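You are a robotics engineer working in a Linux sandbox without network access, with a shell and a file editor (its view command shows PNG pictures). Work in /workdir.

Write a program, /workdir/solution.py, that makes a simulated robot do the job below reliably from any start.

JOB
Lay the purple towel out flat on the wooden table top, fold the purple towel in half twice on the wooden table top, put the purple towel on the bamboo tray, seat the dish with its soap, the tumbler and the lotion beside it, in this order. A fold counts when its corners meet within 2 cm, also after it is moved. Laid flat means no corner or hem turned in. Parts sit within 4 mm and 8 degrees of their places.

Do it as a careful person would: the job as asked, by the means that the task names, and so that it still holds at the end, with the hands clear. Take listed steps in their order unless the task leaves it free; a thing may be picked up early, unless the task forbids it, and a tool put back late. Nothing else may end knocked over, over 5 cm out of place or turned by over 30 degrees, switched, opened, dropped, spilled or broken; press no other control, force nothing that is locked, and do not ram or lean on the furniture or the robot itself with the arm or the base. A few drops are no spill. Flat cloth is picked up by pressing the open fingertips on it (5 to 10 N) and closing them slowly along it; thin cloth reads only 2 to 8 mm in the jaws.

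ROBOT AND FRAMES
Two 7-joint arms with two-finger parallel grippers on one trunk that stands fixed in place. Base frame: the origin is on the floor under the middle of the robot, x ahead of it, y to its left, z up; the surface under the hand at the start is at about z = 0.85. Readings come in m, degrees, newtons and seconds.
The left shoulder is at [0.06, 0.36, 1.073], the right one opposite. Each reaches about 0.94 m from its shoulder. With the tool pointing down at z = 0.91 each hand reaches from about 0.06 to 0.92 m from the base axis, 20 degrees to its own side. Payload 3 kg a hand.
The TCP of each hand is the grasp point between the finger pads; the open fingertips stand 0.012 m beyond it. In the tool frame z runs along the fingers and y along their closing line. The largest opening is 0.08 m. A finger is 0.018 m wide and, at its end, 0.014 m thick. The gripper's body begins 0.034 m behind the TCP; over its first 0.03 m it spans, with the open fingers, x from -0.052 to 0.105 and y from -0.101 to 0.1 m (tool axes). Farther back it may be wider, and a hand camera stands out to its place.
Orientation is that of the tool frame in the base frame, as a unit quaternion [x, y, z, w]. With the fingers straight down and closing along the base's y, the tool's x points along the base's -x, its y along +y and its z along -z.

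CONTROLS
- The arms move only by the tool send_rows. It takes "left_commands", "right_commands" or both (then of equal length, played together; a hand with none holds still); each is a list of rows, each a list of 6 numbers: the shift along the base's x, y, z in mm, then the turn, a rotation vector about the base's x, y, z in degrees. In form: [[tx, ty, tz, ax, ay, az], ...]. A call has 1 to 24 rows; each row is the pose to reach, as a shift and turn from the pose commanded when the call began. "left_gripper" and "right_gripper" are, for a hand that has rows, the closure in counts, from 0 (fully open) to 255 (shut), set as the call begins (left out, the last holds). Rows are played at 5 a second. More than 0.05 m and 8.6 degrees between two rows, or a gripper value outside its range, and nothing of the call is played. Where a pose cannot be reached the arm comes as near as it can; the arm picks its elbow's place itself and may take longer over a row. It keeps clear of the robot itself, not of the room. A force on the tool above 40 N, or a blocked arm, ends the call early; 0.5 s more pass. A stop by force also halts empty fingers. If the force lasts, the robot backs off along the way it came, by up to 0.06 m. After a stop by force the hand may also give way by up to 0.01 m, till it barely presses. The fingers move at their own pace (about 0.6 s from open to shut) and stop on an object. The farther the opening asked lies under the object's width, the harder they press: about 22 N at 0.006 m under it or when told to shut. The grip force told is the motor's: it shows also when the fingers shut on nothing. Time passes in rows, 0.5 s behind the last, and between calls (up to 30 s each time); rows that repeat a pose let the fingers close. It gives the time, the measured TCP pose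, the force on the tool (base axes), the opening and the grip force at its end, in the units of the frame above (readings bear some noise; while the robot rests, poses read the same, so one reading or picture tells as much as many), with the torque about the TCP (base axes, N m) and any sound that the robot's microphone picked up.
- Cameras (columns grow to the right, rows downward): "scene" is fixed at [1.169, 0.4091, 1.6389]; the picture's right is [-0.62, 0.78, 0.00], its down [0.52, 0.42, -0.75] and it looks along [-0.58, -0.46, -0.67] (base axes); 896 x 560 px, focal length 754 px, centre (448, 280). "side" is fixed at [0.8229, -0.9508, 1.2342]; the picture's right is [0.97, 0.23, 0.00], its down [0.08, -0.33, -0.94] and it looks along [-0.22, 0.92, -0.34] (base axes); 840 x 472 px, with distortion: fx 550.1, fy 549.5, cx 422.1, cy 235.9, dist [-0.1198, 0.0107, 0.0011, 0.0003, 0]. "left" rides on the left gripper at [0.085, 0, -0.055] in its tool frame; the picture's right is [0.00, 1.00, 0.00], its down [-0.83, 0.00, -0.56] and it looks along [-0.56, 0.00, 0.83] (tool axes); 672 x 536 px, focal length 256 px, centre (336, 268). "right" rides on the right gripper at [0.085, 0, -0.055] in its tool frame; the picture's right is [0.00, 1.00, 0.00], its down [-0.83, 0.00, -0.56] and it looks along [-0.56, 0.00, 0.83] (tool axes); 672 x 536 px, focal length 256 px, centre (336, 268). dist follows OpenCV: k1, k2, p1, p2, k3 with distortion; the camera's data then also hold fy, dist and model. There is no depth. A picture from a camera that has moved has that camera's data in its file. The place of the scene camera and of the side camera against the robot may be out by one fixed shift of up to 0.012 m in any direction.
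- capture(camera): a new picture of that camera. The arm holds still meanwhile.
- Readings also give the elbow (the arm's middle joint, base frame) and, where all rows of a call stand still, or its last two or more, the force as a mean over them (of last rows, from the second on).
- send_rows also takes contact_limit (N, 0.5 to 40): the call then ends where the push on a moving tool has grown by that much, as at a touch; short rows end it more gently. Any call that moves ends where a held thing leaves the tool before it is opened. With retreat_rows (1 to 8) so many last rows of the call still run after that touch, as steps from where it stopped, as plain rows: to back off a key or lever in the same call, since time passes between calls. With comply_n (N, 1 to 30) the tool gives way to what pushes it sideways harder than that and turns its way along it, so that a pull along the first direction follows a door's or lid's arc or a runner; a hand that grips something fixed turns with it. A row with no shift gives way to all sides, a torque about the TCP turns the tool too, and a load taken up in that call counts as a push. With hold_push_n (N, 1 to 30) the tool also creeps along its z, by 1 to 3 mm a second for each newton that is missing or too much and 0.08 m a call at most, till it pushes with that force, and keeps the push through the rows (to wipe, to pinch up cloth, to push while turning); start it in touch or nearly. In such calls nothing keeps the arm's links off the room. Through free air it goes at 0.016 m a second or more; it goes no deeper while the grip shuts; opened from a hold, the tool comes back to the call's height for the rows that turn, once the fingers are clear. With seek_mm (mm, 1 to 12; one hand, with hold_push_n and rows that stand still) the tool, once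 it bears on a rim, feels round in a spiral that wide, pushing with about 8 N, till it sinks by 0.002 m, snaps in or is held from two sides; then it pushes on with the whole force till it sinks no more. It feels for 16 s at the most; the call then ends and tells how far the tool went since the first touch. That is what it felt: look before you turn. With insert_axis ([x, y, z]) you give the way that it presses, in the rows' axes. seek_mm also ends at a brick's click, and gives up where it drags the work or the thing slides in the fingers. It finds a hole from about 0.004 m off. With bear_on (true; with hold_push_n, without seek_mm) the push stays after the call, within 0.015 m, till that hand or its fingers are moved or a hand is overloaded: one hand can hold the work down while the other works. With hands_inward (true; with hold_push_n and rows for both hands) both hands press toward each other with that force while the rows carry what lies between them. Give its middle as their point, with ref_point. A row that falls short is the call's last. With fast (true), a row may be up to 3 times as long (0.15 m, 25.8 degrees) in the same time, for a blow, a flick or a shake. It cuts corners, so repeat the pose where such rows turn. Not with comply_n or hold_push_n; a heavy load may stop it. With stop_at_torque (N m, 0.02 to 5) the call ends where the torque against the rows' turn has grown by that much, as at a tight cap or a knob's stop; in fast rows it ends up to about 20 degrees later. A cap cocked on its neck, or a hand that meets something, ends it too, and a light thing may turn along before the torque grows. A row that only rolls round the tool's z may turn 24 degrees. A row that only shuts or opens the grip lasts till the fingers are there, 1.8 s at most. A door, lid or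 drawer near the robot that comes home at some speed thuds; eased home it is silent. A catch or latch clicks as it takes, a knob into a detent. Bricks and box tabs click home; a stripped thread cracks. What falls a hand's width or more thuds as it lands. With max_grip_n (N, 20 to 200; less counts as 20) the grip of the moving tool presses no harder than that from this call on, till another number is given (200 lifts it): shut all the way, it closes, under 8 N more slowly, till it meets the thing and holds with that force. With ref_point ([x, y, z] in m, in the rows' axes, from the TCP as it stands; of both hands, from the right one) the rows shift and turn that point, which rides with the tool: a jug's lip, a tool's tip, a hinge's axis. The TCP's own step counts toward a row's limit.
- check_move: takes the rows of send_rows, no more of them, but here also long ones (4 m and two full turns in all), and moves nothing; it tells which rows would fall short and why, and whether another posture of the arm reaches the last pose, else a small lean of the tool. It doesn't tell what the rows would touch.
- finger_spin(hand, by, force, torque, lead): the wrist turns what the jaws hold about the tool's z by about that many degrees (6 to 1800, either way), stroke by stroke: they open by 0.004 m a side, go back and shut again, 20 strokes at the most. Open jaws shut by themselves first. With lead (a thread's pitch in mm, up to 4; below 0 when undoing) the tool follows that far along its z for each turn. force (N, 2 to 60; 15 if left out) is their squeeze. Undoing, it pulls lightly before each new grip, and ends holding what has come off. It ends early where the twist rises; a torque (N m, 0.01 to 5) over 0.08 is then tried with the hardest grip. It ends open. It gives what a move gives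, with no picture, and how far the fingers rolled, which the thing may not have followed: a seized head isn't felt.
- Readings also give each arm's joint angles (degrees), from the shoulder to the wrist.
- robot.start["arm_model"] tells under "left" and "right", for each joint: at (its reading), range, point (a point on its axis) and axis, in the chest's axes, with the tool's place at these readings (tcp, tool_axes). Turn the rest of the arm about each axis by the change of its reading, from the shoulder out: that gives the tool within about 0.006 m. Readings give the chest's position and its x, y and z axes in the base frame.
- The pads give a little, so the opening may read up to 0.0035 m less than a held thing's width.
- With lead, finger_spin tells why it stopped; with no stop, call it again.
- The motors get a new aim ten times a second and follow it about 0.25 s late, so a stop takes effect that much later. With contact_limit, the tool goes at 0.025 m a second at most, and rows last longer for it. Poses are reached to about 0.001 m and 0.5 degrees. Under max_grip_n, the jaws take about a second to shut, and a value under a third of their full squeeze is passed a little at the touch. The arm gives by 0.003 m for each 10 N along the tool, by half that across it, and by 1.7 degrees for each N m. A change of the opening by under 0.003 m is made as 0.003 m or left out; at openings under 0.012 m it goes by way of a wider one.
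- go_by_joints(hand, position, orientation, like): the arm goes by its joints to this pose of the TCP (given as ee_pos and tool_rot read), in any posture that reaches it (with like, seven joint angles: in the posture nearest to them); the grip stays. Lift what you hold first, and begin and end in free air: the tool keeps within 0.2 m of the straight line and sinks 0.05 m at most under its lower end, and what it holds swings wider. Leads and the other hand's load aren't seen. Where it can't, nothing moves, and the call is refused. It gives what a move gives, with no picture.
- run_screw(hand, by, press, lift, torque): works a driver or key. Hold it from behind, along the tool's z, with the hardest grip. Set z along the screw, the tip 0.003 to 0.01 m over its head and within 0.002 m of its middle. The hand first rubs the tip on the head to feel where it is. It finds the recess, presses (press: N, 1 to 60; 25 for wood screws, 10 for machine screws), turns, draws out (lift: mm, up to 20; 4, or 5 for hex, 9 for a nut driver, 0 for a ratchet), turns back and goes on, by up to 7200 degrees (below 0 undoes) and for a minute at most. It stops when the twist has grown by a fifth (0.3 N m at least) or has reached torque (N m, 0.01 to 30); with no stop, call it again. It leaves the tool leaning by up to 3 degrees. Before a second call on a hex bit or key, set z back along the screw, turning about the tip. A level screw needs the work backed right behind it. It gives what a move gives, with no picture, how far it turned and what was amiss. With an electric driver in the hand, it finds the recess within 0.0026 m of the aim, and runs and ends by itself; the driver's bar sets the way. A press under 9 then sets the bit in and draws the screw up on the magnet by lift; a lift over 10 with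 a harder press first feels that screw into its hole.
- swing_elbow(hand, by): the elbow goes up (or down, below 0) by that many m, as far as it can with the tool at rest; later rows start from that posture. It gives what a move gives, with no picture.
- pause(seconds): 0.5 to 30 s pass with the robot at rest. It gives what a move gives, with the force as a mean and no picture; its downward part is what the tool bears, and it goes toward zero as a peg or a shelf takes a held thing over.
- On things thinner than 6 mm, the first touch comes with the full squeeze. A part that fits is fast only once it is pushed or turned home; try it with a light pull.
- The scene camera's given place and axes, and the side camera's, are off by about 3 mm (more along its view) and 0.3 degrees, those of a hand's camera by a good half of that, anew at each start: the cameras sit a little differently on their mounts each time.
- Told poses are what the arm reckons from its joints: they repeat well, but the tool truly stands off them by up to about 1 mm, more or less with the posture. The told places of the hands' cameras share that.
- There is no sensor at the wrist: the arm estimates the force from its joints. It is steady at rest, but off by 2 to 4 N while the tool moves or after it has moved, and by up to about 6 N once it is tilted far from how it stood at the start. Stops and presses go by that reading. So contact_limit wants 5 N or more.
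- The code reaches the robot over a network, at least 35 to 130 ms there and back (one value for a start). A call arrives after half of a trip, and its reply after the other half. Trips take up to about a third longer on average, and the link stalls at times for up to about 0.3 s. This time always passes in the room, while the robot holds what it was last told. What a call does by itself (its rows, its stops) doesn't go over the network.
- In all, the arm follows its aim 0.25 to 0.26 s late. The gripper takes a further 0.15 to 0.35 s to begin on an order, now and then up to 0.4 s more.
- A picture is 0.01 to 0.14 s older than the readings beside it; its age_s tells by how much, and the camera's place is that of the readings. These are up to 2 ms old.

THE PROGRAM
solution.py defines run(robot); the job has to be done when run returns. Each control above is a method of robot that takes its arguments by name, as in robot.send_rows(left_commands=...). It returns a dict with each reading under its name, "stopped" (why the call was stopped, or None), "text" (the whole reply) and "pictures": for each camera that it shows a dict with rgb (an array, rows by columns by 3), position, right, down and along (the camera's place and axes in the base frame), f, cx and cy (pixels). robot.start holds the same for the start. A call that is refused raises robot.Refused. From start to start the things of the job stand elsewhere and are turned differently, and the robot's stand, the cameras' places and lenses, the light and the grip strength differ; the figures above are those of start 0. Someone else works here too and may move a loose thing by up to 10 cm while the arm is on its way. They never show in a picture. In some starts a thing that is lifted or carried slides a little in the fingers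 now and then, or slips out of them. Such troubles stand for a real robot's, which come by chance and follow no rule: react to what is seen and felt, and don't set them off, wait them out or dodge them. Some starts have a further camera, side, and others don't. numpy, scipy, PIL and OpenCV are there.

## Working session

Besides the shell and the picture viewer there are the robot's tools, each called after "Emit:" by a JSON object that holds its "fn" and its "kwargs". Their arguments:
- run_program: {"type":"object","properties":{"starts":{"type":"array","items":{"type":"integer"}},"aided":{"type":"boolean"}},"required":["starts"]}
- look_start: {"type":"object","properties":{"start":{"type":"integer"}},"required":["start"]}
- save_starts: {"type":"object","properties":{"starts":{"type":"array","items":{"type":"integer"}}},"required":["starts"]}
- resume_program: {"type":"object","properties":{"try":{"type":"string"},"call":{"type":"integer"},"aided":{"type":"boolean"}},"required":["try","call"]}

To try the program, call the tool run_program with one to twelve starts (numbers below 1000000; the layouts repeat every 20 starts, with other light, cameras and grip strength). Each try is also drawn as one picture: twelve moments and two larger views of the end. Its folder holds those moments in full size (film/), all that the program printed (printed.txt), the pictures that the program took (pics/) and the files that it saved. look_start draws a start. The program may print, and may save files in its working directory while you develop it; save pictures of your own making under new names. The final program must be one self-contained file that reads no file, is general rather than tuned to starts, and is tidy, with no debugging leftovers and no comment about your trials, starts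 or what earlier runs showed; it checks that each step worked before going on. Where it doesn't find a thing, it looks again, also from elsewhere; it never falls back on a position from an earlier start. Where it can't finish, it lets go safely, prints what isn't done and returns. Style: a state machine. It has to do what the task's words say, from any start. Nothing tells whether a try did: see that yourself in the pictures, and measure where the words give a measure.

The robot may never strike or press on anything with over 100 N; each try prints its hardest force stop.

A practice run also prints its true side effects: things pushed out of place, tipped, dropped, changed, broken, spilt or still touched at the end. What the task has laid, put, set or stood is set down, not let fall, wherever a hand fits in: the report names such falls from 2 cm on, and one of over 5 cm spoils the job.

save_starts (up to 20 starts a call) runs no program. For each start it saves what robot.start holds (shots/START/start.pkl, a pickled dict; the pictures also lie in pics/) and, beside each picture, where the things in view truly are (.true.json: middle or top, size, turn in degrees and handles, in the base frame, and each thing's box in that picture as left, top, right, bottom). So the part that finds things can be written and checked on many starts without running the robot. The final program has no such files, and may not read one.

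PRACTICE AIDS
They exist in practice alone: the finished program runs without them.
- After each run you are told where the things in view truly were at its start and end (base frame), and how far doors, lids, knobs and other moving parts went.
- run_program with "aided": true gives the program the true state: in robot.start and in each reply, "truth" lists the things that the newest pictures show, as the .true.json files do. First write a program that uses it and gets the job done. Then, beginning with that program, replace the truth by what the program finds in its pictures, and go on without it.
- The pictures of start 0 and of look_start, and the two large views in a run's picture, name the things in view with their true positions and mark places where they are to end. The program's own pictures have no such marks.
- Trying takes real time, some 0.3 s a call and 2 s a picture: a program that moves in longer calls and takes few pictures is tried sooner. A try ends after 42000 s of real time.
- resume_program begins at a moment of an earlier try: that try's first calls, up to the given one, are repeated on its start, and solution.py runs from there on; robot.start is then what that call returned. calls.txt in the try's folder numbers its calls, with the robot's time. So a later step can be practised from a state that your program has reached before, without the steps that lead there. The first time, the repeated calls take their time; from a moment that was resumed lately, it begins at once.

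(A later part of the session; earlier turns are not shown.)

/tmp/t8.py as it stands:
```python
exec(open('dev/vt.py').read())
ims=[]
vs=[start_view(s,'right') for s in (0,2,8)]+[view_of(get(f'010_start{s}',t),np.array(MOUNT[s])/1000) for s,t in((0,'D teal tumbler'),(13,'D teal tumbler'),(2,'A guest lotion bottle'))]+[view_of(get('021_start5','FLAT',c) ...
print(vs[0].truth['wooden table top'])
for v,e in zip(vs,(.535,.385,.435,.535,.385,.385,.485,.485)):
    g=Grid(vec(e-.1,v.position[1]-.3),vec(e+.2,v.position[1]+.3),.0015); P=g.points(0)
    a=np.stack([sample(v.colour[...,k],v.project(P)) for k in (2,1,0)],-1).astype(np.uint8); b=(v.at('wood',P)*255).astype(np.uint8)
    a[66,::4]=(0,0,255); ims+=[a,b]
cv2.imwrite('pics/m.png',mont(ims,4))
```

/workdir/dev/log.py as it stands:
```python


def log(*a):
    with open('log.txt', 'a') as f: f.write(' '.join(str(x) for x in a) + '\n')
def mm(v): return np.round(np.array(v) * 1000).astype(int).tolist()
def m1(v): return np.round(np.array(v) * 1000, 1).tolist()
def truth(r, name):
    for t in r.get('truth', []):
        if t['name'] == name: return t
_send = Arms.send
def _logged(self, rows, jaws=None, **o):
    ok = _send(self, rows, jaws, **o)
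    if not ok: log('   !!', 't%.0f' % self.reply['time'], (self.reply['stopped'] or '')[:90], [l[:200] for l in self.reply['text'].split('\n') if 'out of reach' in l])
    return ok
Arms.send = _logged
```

```bash
cd /workdir && ls && wc -l src/*.py && cat dev/mk.sh && cat dev/t8.py
```

```text
dev
pics
runs
shots
solution.py
src
start0
  208 src/a_motion.py
  106 src/b_view.py
  391 src/c_models.py
  146 src/d_towel.py
  121 src/e_plan.py
  764 src/f_job.py
 1736 total
mk () 
{ 
    ( echo "import json";
    echo "STARTS = $1";
    shift;
    cat src/a_motion.py dev/log.py dev/idmap.py "$@" ) > solution.py;
    python -c "import ast;ast.parse(open('solution.py').read())"
}
full () { ( echo "import json"; cat src/*.py dev/log.py dev/idmap.py dev/wrap.py "$@" ) > solution.py; python -c "import ast;ast.parse(open('solution.py').read())"; }
lg () { for d in runs/$1_*; do echo "== $d"; grep -v '^PIC' $d/log.txt | cut -c1-${2:-220}; done; }
lg () { for d in runs/$1*; do echo "== $d"; egrep '^(S |  P|   [a-z!]|[A-Za-z]*Error)' $d/log.txt | sed 's/call <[^>]*> //' | cut -c1-${2:-220}; done; }
ex () { P="$1"; shift; full "$@"; echo "$P" | tr ';' '\n' >> solution.py; python -c "import ast;ast.parse(open('solution.py').read())"; }

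def run(robot):
    job = Job(robot); job.edge = .525; job.tray = Place.upright((.815, -.17), 0, 0)
    job.todo = STEPS[6:]
    job.places = {DISH: Place.upright((.747, -.278), .006, 0), SOAP: Place.upright((.746, -.279), .015, 0)}
    Job.TRIES = TRIES
    try: job.run(job.find_item)
    except Exception: log(traceback.format_exc())
```

```bash
cd /workdir && cat src/a_motion.py
```

```text
import itertools
import math
from collections import Counter
from dataclasses import dataclass, replace

import cv2
import numpy as np
from scipy import ndimage
from scipy.spatial.transform import Rotation

TABLE_Z = 0.85
LEFT, RIGHT = "left", "right"
BOTH = (LEFT, RIGHT)
SIDE = {LEFT: 1, RIGHT: -1}
SHOULDER = {LEFT: np.array([0.06, 0.36, 1.073]), RIGHT: np.array([0.06, -0.36, 1.073])}
ARM_LENGTH, WRIST_OFFSET, HAND_LENGTH = 0.704, 0.088, 0.207
FULL_OPENING = 0.08
FINGERTIP = 0.012


class StepFailed(Exception):
    """A step did not give the result that the next one needs."""


def vec(*values):
    return np.array(values, float)


def unit(v):
    return v / np.linalg.norm(v)


def heading(degrees):
    return vec(math.cos(math.radians(degrees)), math.sin(math.radians(degrees)))


def bearing(v):
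    return math.degrees(math.atan2(v[1], v[0]))


def left_of(v):
    return vec(-v[1], v[0])


def wrap(degrees, period=360.0, around=0.0):
    return (degrees - around + period / 2) % period - period / 2 + around


# ---------------------------------------------------------------- motion

FINGERS_DOWN = Rotation.from_quat([0, 1, 0, 0])


@dataclass(frozen=True)
class Pose:
    """A tool pose: place, height over the table, turn about the vertical, lean of the fingers.

    At yaw 0 the jaws close along y and the camera is on the robot's side.
    The lean is a horizontal vector, in degrees, toward which the fingers point.
    """
    xy: np.ndarray
    height: float
    yaw: float = 0.0
    lean: np.ndarray = (0.0, 0.0)

    @property
    def point(self):
        return vec(*self.xy, TABLE_Z + self.height)

    @property
    def rotation(self):
        tip = Rotation.from_rotvec([self.lean[1], -self.lean[0], 0], degrees=True)
        return tip * Rotation.from_euler("z", self.yaw, degrees=True) * FINGERS_DOWN

    @staticmethod
    def measured(point, quaternion, near_yaw):
        rotation = Rotation.from_quat(quaternion)
        fingers = rotation.apply([0, 0, 1])
        spread = math.hypot(fingers[0], fingers[1])
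        lean = fingers[:2] / max(spread, 1e-9) * math.degrees(math.atan2(spread, -fingers[2]))
        upright = Rotation.from_rotvec([-lean[1], lean[0], 0], degrees=True) * rotation
        yaw = wrap(bearing(upright.apply([-1, 0, 0])), around=near_yaw)
        return Pose(vec(*point[:2]), point[2] - TABLE_Z, yaw, lean)

    def at(self, height):
        return replace(self, height=height)

    def moved(self, by=(0.0, 0.0), up=0.0):
        return replace(self, xy=self.xy + np.asarray(by), height=self.height + up)

    def toward(self, other, share):
        def mix(a, b):
            return np.asarray(a) + (np.asarray(b) - np.asarray(a)) * share
        return Pose(mix(self.xy, other.xy), float(mix(self.height, other.height)),
                    float(mix(self.yaw, other.yaw)), mix(self.lean, other.lean))

    def rows_to(self, other, step):
        turn = abs(other.yaw - self.yaw) + np.linalg.norm(np.subtract(other.lean, self.lean))
        return max(1, math.ceil(np.linalg.norm(other.point - self.point) / step), math.ceil(turn / 8.0))


def stretch(hand, xy):
    return float(np.linalg.norm(xy - SHOULDER[hand][:2]))


def farthest_x(hand, y):
    """How far ahead the hand can press on the table with its fingers nearly upright."""
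    return SHOULDER[hand][0] + math.sqrt(0.82 ** 2 - (y - SHOULDER[hand][1]) ** 2)


def spare_reach(hand, pose):
    """How much farther from the shoulder the wrist could be."""
    fingers = pose.rotation.apply([0, 0, 1])
    flange = pose.point - HAND_LENGTH * fingers - SHOULDER[hand]
    along = flange @ fingers
    return ARM_LENGTH - math.hypot(along, np.linalg.norm(flange - along * fingers) - WRIST_OFFSET)


def within_reach(hand, pose):
    """The pose, leaning outward as far as it must to be reached."""
    outward = unit(pose.xy - SHOULDER[hand][:2])
    while spare_reach(hand, pose) < 0 and np.dot(pose.lean, outward) < 45:
        pose = replace(pose, lean=pose.lean + outward)
    return pose


def reachable(poses):
    return {hand: within_reach(hand, pose) for hand, pose in poses.items()}


def at_height(poses, height):
    return reachable({hand: pose.at(height) for hand, pose in poses.items()})


class Arms:
    """Moves both hands through absolute poses and keeps the latest readings."""

    def __init__(self, robot):
        self.robot = robot
        self.pose = {hand: Pose(vec(0, 0), 0) for hand in BOTH}
        self.note(robot.start)

    def note(self, reply):
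        self.reply, self.at_rest = reply, False
        for hand in BOTH:
            self.pose[hand] = Pose.measured(
                reply[hand + "_ee_pos"], reply[hand + "_tool_rot"], self.pose[hand].yaw)

    def come_to_rest(self):
        """The arms still creep a little when a call returns."""
        if not self.at_rest:
            self.note(self.robot.pause(seconds=0.5))
            self.at_rest = True

    def opening(self, hand):
        return self.reply[hand + "_opening"]

    def send(self, rows, jaws=None, **options):
        """One call; True if all of it was played."""
        for hand, poses in rows.items():
            now = self.pose[hand]
            options[hand + "_commands"] = [
                [*((pose.point - now.point) * 1000).tolist(),
                 *(pose.rotation * now.rotation.inv()).as_rotvec(degrees=True).tolist()]
                for pose in poses]
            if jaws is not None:
                options[hand + "_gripper"] = round(255 * (1 - min(jaws, FULL_OPENING) / FULL_OPENING))
        self.note(self.robot.send_rows(**options))
        return not self.reply["stopped"] and "out of reach" not in self.reply["text"]

    def try_move(self, *stations, step=0.045, dwell=0, **options):
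        """Goes through the stations, each a dict of hand and pose; False if cut short."""
        rows = {hand: [self.pose[hand]] for hand in stations[0]}
        for station in stations:
            count = max(rows[hand][-1].rows_to(pose, step) for hand, pose in station.items())
            for hand, pose in station.items():
                start = rows[hand][-1]
                rows[hand] += [start.toward(pose, (k + 1) / count) for k in range(count)]
        rows = {hand: poses[1:] + poses[-1:] * dwell for hand, poses in rows.items()}
        total = len(next(iter(rows.values())))
        size = math.ceil(total / math.ceil(total / 24))
        for first in range(0, total, size):
            if not self.send({hand: poses[first:first + size] for hand, poses in rows.items()}, **options):
                return False
            options.pop("jaws", None)
        return True

    def move(self, *stations, **options):
        if not self.try_move(*stations, **options):
            raise StepFailed(self.reply["stopped"] or "a pose was out of reach")

    def stay(self, hands, rows=1, **options):
        return self.send({hand: [self.pose[hand]] * rows for hand in hands}, **options)

    def raised(self, hands, up, by=(0.0, 0.0)):
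        return reachable({hand: self.pose[hand].moved(by, up) for hand in hands})

    def is_twisted(self, hand):
        return np.abs(self.reply[hand + "_joint angles"])[[1, 2, 4]].max() > 80

    def untwist(self, hand, pose):
        """Goes to the pose by the joints, into a posture with the elbow up."""
        swing = bearing(pose.xy - SHOULDER[hand][:2])
        like = [-SIDE[hand] * swing, 10, 0, 120, 0, 70, SIDE[hand] * (pose.yaw - swing)]
        reply = self.robot.go_by_joints(hand=hand, position=pose.point.tolist(),
                                        orientation=pose.rotation.as_quat().tolist(), like=like)
        self.pose[hand] = pose
        self.note(reply)
```

```bash
cd /workdir && sed -n 1,400p src/f_job.py
```

```text
# ---------------------------------------------------------------- the job

AHEAD = vec(1, 0)
LAYER = 0.005
ONE_PINCHED_LAYER = (0.0028, 0.0054)
# By the number of layers: how far a hem stands out over the table's edge to be gripped by its faces.
OVERHANG = {1: 0.024, 2: 0.021, 4: 0.03}
# For one and two layers: what a hand's aim allows, ahead and to the left, for the layers' creep in later steps.
ALLOWANCE = {1: {LEFT: vec(0.003, 0.008), RIGHT: vec(-0.003, 0.008)}, 2: dict.fromkeys(BOTH, vec(-0.002, -0.002))}
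# The hand's way into the bay and out of it: distance ahead of the middle, height, lean.
INTO_BAY = ((0.13, 0.21, 30), (0.12, 0.18, 35), (0.06, 0.16, 40), (0.01, 0.115, 40), (-0.035, 0.08, 40),
            (-0.053, 0.072, 40))
OUT_OF_BAY = ((-0.078, 0.097, 40), (-0.088, 0.14, 20))
NO_TOE, TOE_IN, TOE_LEFT_OUT = {LEFT: 0, RIGHT: 0}, {LEFT: 8, RIGHT: 8}, {LEFT: -30, RIGHT: 8}
STEPS = ("lay the towel flat", "fold it once", "fold it twice", "put it on the tray",
         *("seat the " + item.name for item in GOODS))


def abreast(places, height, ahead=AHEAD, lean=0, toe_in=NO_TOE):
    """The hands side by side, cameras outward, jaws closing along the way ahead."""
    return reachable({hand: Pose(xy, height, bearing(ahead) - 90 * SIDE[hand],
                                 lean * ahead - SIDE[hand] * toe_in[hand] * left_of(ahead))
                      for hand, xy in places.items()})


def pair(x, y, half_gap):
    return {hand: vec(x, y + side * half_gap) for hand, side in SIDE.items()}


def scooping(places, height, toe_in, opening=FULL_OPENING, lean=45):
    """The leaning poses in which the tips of the lower fingers are at these places."""
    poses = abreast(places, height, AHEAD, lean, toe_in)
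    tips = {hand: pose.rotation.apply([0, -SIDE[hand] * opening / 2, FINGERTIP]) for hand, pose in poses.items()}
    return {hand: pose.moved(-tips[hand][:2], -tips[hand][2]) for hand, pose in poses.items()}


class Job:
    """Each state is a method that checks its own result and returns the next state."""
    TRIES = 6

    def __init__(self, robot):
        self.robot = robot
        self.arms = Arms(robot)
        self.mount = {hand: np.zeros(6) for hand in BOTH}
        self.wood = dict.fromkeys(BOTH)
        self.todo = STEPS
        self.edge = self.tray = self.towel = self.hem = self.depth = None
        self.smoothed = self.rubbed_in = False
        self.places = {}
        self.overview = self.grasp = self.held = None
        self.failed_grasps = []

    def run(self, state):
        visits = Counter()
        while state:
            visits[state, self.todo] += 1
            only_looks = state in (self.size_up, self.check_flat, self.find_item, self.check_seat)
            if visits[state, self.todo] > self.TRIES * (2 if only_looks else 1):
                break
            try:
                state = state()
            except (StepFailed, ValueError, self.robot.Refused) as trouble:
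                print(f"{state.__name__}: {trouble}")
                self.let_go()
                if state not in (self.survey, self.review):
                    state = self.size_up if "put it on the tray" in self.todo else self.find_item
        self.let_go()
        print("Not done: " + ", ".join(self.todo) if self.todo else "Done.")

    def done(self, step):
        """This step holds now; those after it are still to do."""
        self.todo = STEPS[STEPS.index(step) + 1:]

    def let_go(self):
        """Sets down whatever is held, opens the jaws and lifts both hands clear."""
        arms = self.arms
        try:
            holding = [hand for hand in BOTH if arms.reply[hand + "_grasp_force"] > 5 and arms.opening(hand) > 0.0015]
            if holding:
                lower = {hand: replace(arms.pose[hand], xy=np.maximum(arms.pose[hand].xy, [self.edge + 0.1, -1]))
                         for hand in holding}
                arms.try_move(lower)
                arms.try_move(at_height(lower, 0.025), contact_limit=6)
                arms.stay(holding, 2, jaws=max(arms.opening(hand) for hand in holding) + NARROW_GAP)
            clear = reachable({hand: Pose(pose.xy, max(pose.height, 0.18), pose.yaw)
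                               for hand, pose in arms.pose.items()})
            arms.try_move({hand: arms.pose[hand].moved(up=0.03) for hand in BOTH}, clear)
            arms.stay(BOTH, jaws=FULL_OPENING)
            for hand in BOTH:
                if arms.is_twisted(hand):
                    arms.untwist(hand, within_reach(hand, Pose(clear[hand].xy, 0.25, -45 * SIDE[hand])))
        except self.robot.Refused as trouble:
            print(f"could not clear the hands: {trouble}")

    def look(self, hand):
        self.arms.come_to_rest()
        picture = self.robot.capture(camera=hand)["pictures"][hand]
        view = View(picture, self.arms.pose[hand], self.arms.opening(hand), self.mount[hand], self.wood[hand])
        self.wood[hand] = view.wood
        return view

    # ------------------------------------------------------------ finding the way about

    def survey(self):
        """Finds the tray and the table's edge, and with them how the right camera sits on its hand."""
        for x, y in ((0.5, -0.27), (0.6, -0.2), (0.44, -0.4)):
            self.arms.move({RIGHT: Pose(vec(x, y), 0.32), LEFT: Pose(vec(x, y + 0.58), 0.32)}, jaws=FULL_OPENING)
            views = [self.look(RIGHT)]
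            self.edge = table_edge(views[0])
            if self.find_tray(views[0]) and self.edge:
                break
        else:
            raise StepFailed("the tray or the table's edge is not in view")
        self.towel = towel_outline([self.look(LEFT)], self.table_grid(0.003), 0.015)
        for pose in (Pose(vec(self.edge + 0.1, self.tray.xy[1]), 0.22), Pose(self.tray.xy - [0.06, 0.03], 0.17, 90)):
            self.arms.move(reachable({RIGHT: pose}))
            views.append(self.look(RIGHT))
        self.tray, met, mount = fit(TRAY, self.tray, views, on_level(), (6, 4, 3, 2), [0.002] * 3 + [0.003] * 3)
        if met < 0.6:
            raise StepFailed("the views of the tray disagree")
        self.mount[RIGHT] = mount
        self.edge = table_edge(views[1]) or self.edge
        return self.bring_towel

    def table_grid(self, cell):
        return Grid(vec(self.edge - 0.06, -0.6), vec(self.edge + 0.5, 0.8), cell)

    def find_tray(self, view):
        """Follows the tray from where it was, or searches for it; True if it was seen."""
        def guesses():
            if self.tray:
                yield self.tray
            yield TRAY.search(view, Grid(vec(0.3, -0.75), vec(1.1, 0.25), 0.002))

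        for guess in guesses():
            place, met, _ = fit(TRAY, guess, [view], on_level(), (5, 3, 2))
            if met > 0.45:
                self.tray = place
                return True
        return False

    @property
    def lane(self):
        """The y along which the towel is spread: beside the tray and within reach of both hands."""
        return float(np.clip(0.0, self.tray.xy[1] + 0.35, self.tray.xy[1] + 0.38))

    @property
    def near_lane(self):
        """The y along which the folded towel lies."""
        return self.tray.xy[1] + 0.305

    def see_towel(self, poses, height):
        """The towel's outline from these poses; from higher up if it isn't wholly in view."""
        for up in (0.0, 0.08, 0.16):
            self.arms.move(reachable({hand: pose.moved(up=up) for hand, pose in poses.items()}), jaws=FULL_OPENING)
            views = [self.look(hand) for hand in poses]
            rough = towel_outline(views, self.table_grid(0.003), height)
            if rough:
                close = Grid(rough.centre - 0.28, rough.centre + 0.28, 0.001)
                self.towel = towel_outline(views, close, height) or rough
                if self.towel.whole:
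                    return views
        raise StepFailed("the towel is not wholly in view")

    def see_from_both_sides(self, x, y, layers):
        return self.see_towel(abreast(pair(self.edge + x, y, 0.09), 0.2 - 0.015 * layers), layers * LAYER)

    # ------------------------------------------------------------ handling cloth

    def hover(self, poses, jaws, height):
        """Brings the hands over these poses and makes sure that the towel is still where it was."""
        self.arms.move(reachable({hand: pose.moved(up=0.075) for hand, pose in poses.items()}), jaws=jaws)
        if not self.towel.still_there([self.look(hand) for hand in poses], height, self.edge):
            raise StepFailed("the towel has been moved")

    def touch_down(self, poses, jaws, force):
        """Presses the fingertips on the cloth, whose top the poses give."""
        self.arms.move({hand: pose.moved(up=FINGERTIP + 0.02) for hand, pose in poses.items()},
                       {hand: pose.moved(up=FINGERTIP) for hand, pose in poses.items()}, jaws=jaws)
        self.arms.stay(poses, 4, hold_push_n=force)

    def pinch(self, poses, jaws, force):
        self.touch_down(poses, jaws, force)
        self.arms.stay(poses, 3, hold_push_n=force, jaws=0)
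        self.arms.try_move(self.arms.raised(poses, 0.004), jaws=0)

    def unpinch(self, hands, jaws):
        """Opens the jaws while they press on the cloth, which draws the pinch flat."""
        self.arms.stay(hands, 3, hold_push_n=4)
        self.arms.stay(hands, 3, hold_push_n=4, jaws=jaws)

    def pinch_top_layer(self, poses, jaws):
        """Pinches with both hands till each holds one layer. A layer under it is shed by gripping higher."""
        arms = self.arms
        self.pinch(poses, jaws, 5)
        for _ in range(6):
            empty = [hand for hand in BOTH if arms.opening(hand) < min(ONE_PINCHED_LAYER)]
            thick = [hand for hand in BOTH if arms.opening(hand) > max(ONE_PINCHED_LAYER)]
            if empty:
                jaws += 0.002
                self.pinch({hand: poses[hand] for hand in empty}, jaws, 6)
            elif thick:
                arms.stay(thick, jaws=0.026)
                arms.move(arms.raised(thick, 0.004))
                arms.stay(thick, jaws=0)
            else:
                return
        raise StepFailed("the hem's corners could not be pinched alone")

    def slide(self, starts, way, jaws):
        """Moves the cloth over the table under the fingertips."""
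        arms = self.arms
        self.touch_down(starts, jaws, 7)
        level = [reachable({hand: pose.at(arms.pose[hand].height) for hand, pose in station.items()})
                 for station in way]
        arms.try_move(*level, step=0.016, hold_push_n=7)
        arms.move(arms.raised(starts, 0.05))

    def overhang(self, layers):
        """How far the near hem stands out over the table's edge. A single layer droops there, so its far hem tells."""
        near, far = self.towel.hem(NEAR), self.towel.hem(FAR)
        seen = {hand: self.edge - near[hand][0] for hand in BOTH}
        return {hand: max(out, self.edge + self.depth[hand] - far[hand][0]) if layers == 1 and out > 0.002 else out
                for hand, out in seen.items()}

    def draw_to(self, overhang, layers):
        """Slides the towel by its leading corners till its near hem stands out that far."""
        astray = self.towel.centre[1] - self.lane if layers == 1 else 0.0
        aside = -np.clip(astray, -0.04, 0.04) if abs(astray) > 0.03 else 0.0
        shifts = {hand: vec(now - overhang, aside) for hand, now in self.overhang(layers).items()}
        if shifts[LEFT][0] + shifts[RIGHT][0] > 0.012:
            spots = {hand: vec(min(x - 0.05, farthest_x(hand, y) - shifts[hand][0]), y)
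                     for hand, (x, y) in self.towel.hem(FAR).items()}
        else:
            spots = {hand: vec(max(x + 0.06, self.edge + 0.05, self.edge + 0.03 - shifts[hand][0]), y)
                     for hand, (x, y) in self.towel.hem(NEAR).items()}
        before, after = spots[LEFT] - spots[RIGHT], spots[LEFT] + shifts[LEFT] - spots[RIGHT] - shifts[RIGHT]
        slack = np.linalg.norm(before) - np.linalg.norm(after)
        shifts = {hand: shifts[hand] + [0, SIDE[hand] * slack / 2] for hand in BOTH}
        starts = abreast(spots, layers * LAYER, toe_in=TOE_IN)
        self.hover(starts, 0.03, layers * LAYER)
        self.slide(starts, [{hand: pose.moved(shifts[hand]) for hand, pose in starts.items()}], 0.03)

    def scoop(self, hem, toe_in, layers):
        """Grips what stands out over the table's edge by its faces; the lower fingers come up from below."""
        arms = self.arms
        before = {hand: vec(min(x, self.edge - 0.02) - 0.016, y) for hand, (x, y) in hem.items()}
        under = {hand: vec(self.edge - 0.005, y) for hand, (_, y) in hem.items()}
        above = scooping(before, 0.035, toe_in, lean=22)
        wide, shut = scooping(under, 0.004, toe_in), scooping(under, 0.004, toe_in, 0.008 + 0.0015 * layers)
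        arms.move(above, scooping(before, -0.03, toe_in), jaws=FULL_OPENING)
        arms.move(scooping(under, -0.03, toe_in), wide, step=0.012)
        arms.send({hand: [wide[hand].toward(shut[hand], share) for share in (0.1, 0.4, 0.7, 1, 1, 1)]
                   for hand in hem}, jaws=0)
        if min(arms.opening(hand) for hand in hem) < 0.0019 * layers - 0.0003:
            arms.send({hand: [shut[hand].toward(wide[hand], share) for share in (0.4, 0.7, 1)] for hand in hem},
                      jaws=FULL_OPENING)
            arms.move(scooping(before, 0, toe_in), above)
            raise StepFailed("not all layers were caught")

    def take_near_hem(self, layers, height):
        """Brings the near hem over the table's edge and lifts it by its corners. Gives how the hands are toed."""
        for _ in range(4):
            beyond = vec(*self.overhang(layers).values()) - OVERHANG[layers]
            if beyond.min() > -0.006 and beyond.max() < 0.009 and np.ptp(beyond) < 0.01:
                break
            self.draw_to(OVERHANG[layers], layers)
            self.see_from_both_sides(0.12, self.towel.centre[1], layers)
        else:
            raise StepFailed("the hem could not be brought over the table's edge")
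        hem = self.towel.hem(NEAR)
        # Close before its shoulder the left arm can only lean the hand with the wrist turned aside.
        toe_in = TOE_LEFT_OUT if layers == 1 and stretch(LEFT, hem[LEFT]) < 0.34 else TOE_IN
        self.scoop(hem, toe_in, layers)

        def holding(x, height, lean):
            places = {hand: vec(self.edge + x, self.arms.pose[hand].xy[1]) for hand in BOTH}
            return abreast(places, height, AHEAD, lean, toe_in)

        self.arms.move(holding(0.012, 0.075, 25), holding(0.02, height + 0.02, 0), holding(0.06, height, 0), step=0.02)
        self.check_held(BOTH)
        return toe_in

    def check_held(self, hands):
        if min(self.arms.opening(hand) for hand in hands) < 0.001:
            raise StepFailed("the towel slipped out of a hand")

    def let_hem_down(self, hands, ahead):
        """Opens the jaws and strokes the upright hem flat."""
        arms = self.arms
        arms.stay(hands, jaws=0.04)
        arms.move(arms.raised(hands, 0.003, 0.04 * ahead), step=0.02)
        arms.move(arms.raised(hands, 0.06, 0.005 * ahead))

    def fold_over(self, length, layers):
        """Takes the near hem, draws the towel within easy reach and lays that hem on the far one."""
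        arms, edge = self.arms, self.edge
        toe_in = self.take_near_hem(layers, length / 2)
        y, middle = self.towel.meeting_point(NEAR, layers)[0][1], self.towel.centre[1]
        offsets = {hand: vec(-out, arms.pose[hand].xy[1] - y) + ALLOWANCE[layers][hand]
                   for hand, out in self.overhang(layers).items()}
        ahead_of_hands = Grid(vec(edge + 0.11, middle - 0.22), vec(edge + 0.4, middle + 0.22), 0.001)
        lying = towel_outline([self.look(hand) for hand in BOTH], ahead_of_hands, layers * LAYER)
        if not lying:
            raise StepFailed("the far hem is not in view")
        far, ahead = lying.meeting_point(FAR, layers)

        def holding(short, height):
            places = {hand: far + (along - short) * ahead + beside * left_of(ahead)
                      for hand, (along, beside) in offsets.items()}
            return abreast(places, height, ahead, 0, toe_in)

        low = FINGERTIP + 0.002 + 0.012 * layers
        arms.move(holding(0.046, low + 0.047), holding(0, low), step=0.015)
        self.check_held(BOTH)
        self.let_hem_down(BOTH, ahead)
        self.see_from_both_sides(far[0] - edge - length / 4, middle, 2 * layers)

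    def lay_out(self):
        """Lets the held towel hang beyond the table's edge and draws it onto the top."""
        arms = self.arms
        half_gap = np.linalg.norm(arms.pose[LEFT].xy - arms.pose[RIGHT].xy) / 2

        def holding(x, height):
            return abreast(pair(self.edge + x, self.lane, half_gap), height)

        arms.move(at_height(arms.pose, 0.18), holding(0.06, 0.37), holding(-0.04, 0.37), step=0.035)
        arms.move(holding(-0.04, 0.31), step=0.03, dwell=1)
        self.check_held(BOTH)
        end = holding(0.35, 0.022)
        for hand, pose in end.items():
            roll = math.radians(abs(pose.lean[0]))
            end[hand] = pose.at(max(pose.height, 0.016 + 0.102 * math.sin(roll) - 0.034 * math.cos(roll)))
        arms.try_move(holding(0.06, 0.28), end, step=0.03)

    # ------------------------------------------------------------ the towel

    def size_up(self):
        """Looks at what has become of the towel and picks the step that fits its shape."""
        y = np.clip(self.towel.centre[1] if self.towel else self.lane, self.lane - 0.1, self.lane + 0.12)
        self.see_from_both_sides(0.16, y, 1)
        towel = self.towel
        if "fold it twice" not in self.todo and towel.area < 0.36 * TOWEL_AREA:
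            return self.draw_packet if towel.centre[1] > self.near_lane - 0.12 else self.check_bay
        if "fold it once" not in self.todo and towel.measures(TOWEL_LENGTH / 2, TOWEL_WIDTH, 0.03, True):
            return self.turn_strip if towel.size[0] < towel.size[1] else self.fold_twice
        self.todo = STEPS
        return self.check_flat if towel.lies_open else self.bring_towel

    def see_bundle(self):
        """The free hem on top of the bundle, from its right corner to its left."""
        middle = self.towel.centre if self.towel else vec(self.edge + 0.15, self.lane + 0.2)
        self.arms.move({RIGHT: Pose(vec(self.edge + 0.11, min(self.lane, middle[1]) - 0.22), 0.18, 90)})
        for _ in range(2):
            back = max(0.0, self.towel.size[0] / 2 - 0.07) if self.towel else 0.0
            view, = self.see_towel({LEFT: Pose(middle + [0.04 - back, 0], 0.17)}, 0.02)
            if np.linalg.norm(self.towel.centre - middle) < 0.04:
                break
            middle = self.towel.centre
        hem = top_hem(view, self.towel, 0.024)
        return self.towel.corners[1:3] if hem is None else hem[[0, -1]]

    def bring_towel(self):
        """Slides the bundle within reach of both hands."""
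        right, left = self.hem = self.see_bundle()
        if stretch(RIGHT, right) > 0.77 or stretch(LEFT, left) > 0.77:
            ahead = -left_of(unit(left - right))
            start = {LEFT: Pose((right + left) / 2 - 0.025 * ahead, 0.025, bearing(ahead))}
            self.hover(start, 0.04, 0.02)
            self.slide(reachable(start), [{LEFT: Pose(vec(self.edge + 0.12, self.lane + 0.05), 0)}], 0.04)
            self.towel = self.towel.moved(self.arms.pose[LEFT].xy - start[LEFT].xy)
            self.hem = self.see_bundle()
        return self.spread_towel

    def spread_towel(self):
        """Takes the top hem by its corners and lays the towel out."""
        arms = self.arms
        right, left = self.hem
        along = unit(left - right)
        ahead = -left_of(along)
        spots = {LEFT: left - 0.019 * along - 0.03 * ahead, RIGHT: right + 0.022 * along - 0.025 * ahead}
        grips = abreast(spots, 0.016, ahead)
        self.hover(grips, 0.03, 0.016)
        self.pinch_top_layer(grips, 0.03)
        arms.move(arms.raised(BOTH, 0.045), step=0.03)
        self.check_held(BOTH)
        self.lay_out()
        low = [hand for hand in BOTH if arms.pose[hand].height < 0.025 and abs(arms.pose[hand].lean[0]) < 12]
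        if low:
            self.unpinch(low, 0.032)
        arms.stay(BOTH, jaws=0.035)
        arms.move(arms.raised(BOTH, 0.06, (-0.02, 0)))
        self.smoothed = False
        return self.check_flat

    def check_flat(self):
        """Flat means full size, all of it on the table, and the same corners seen from both sides."""
        views = self.see_from_both_sides(0.18, self.lane, 1)
```

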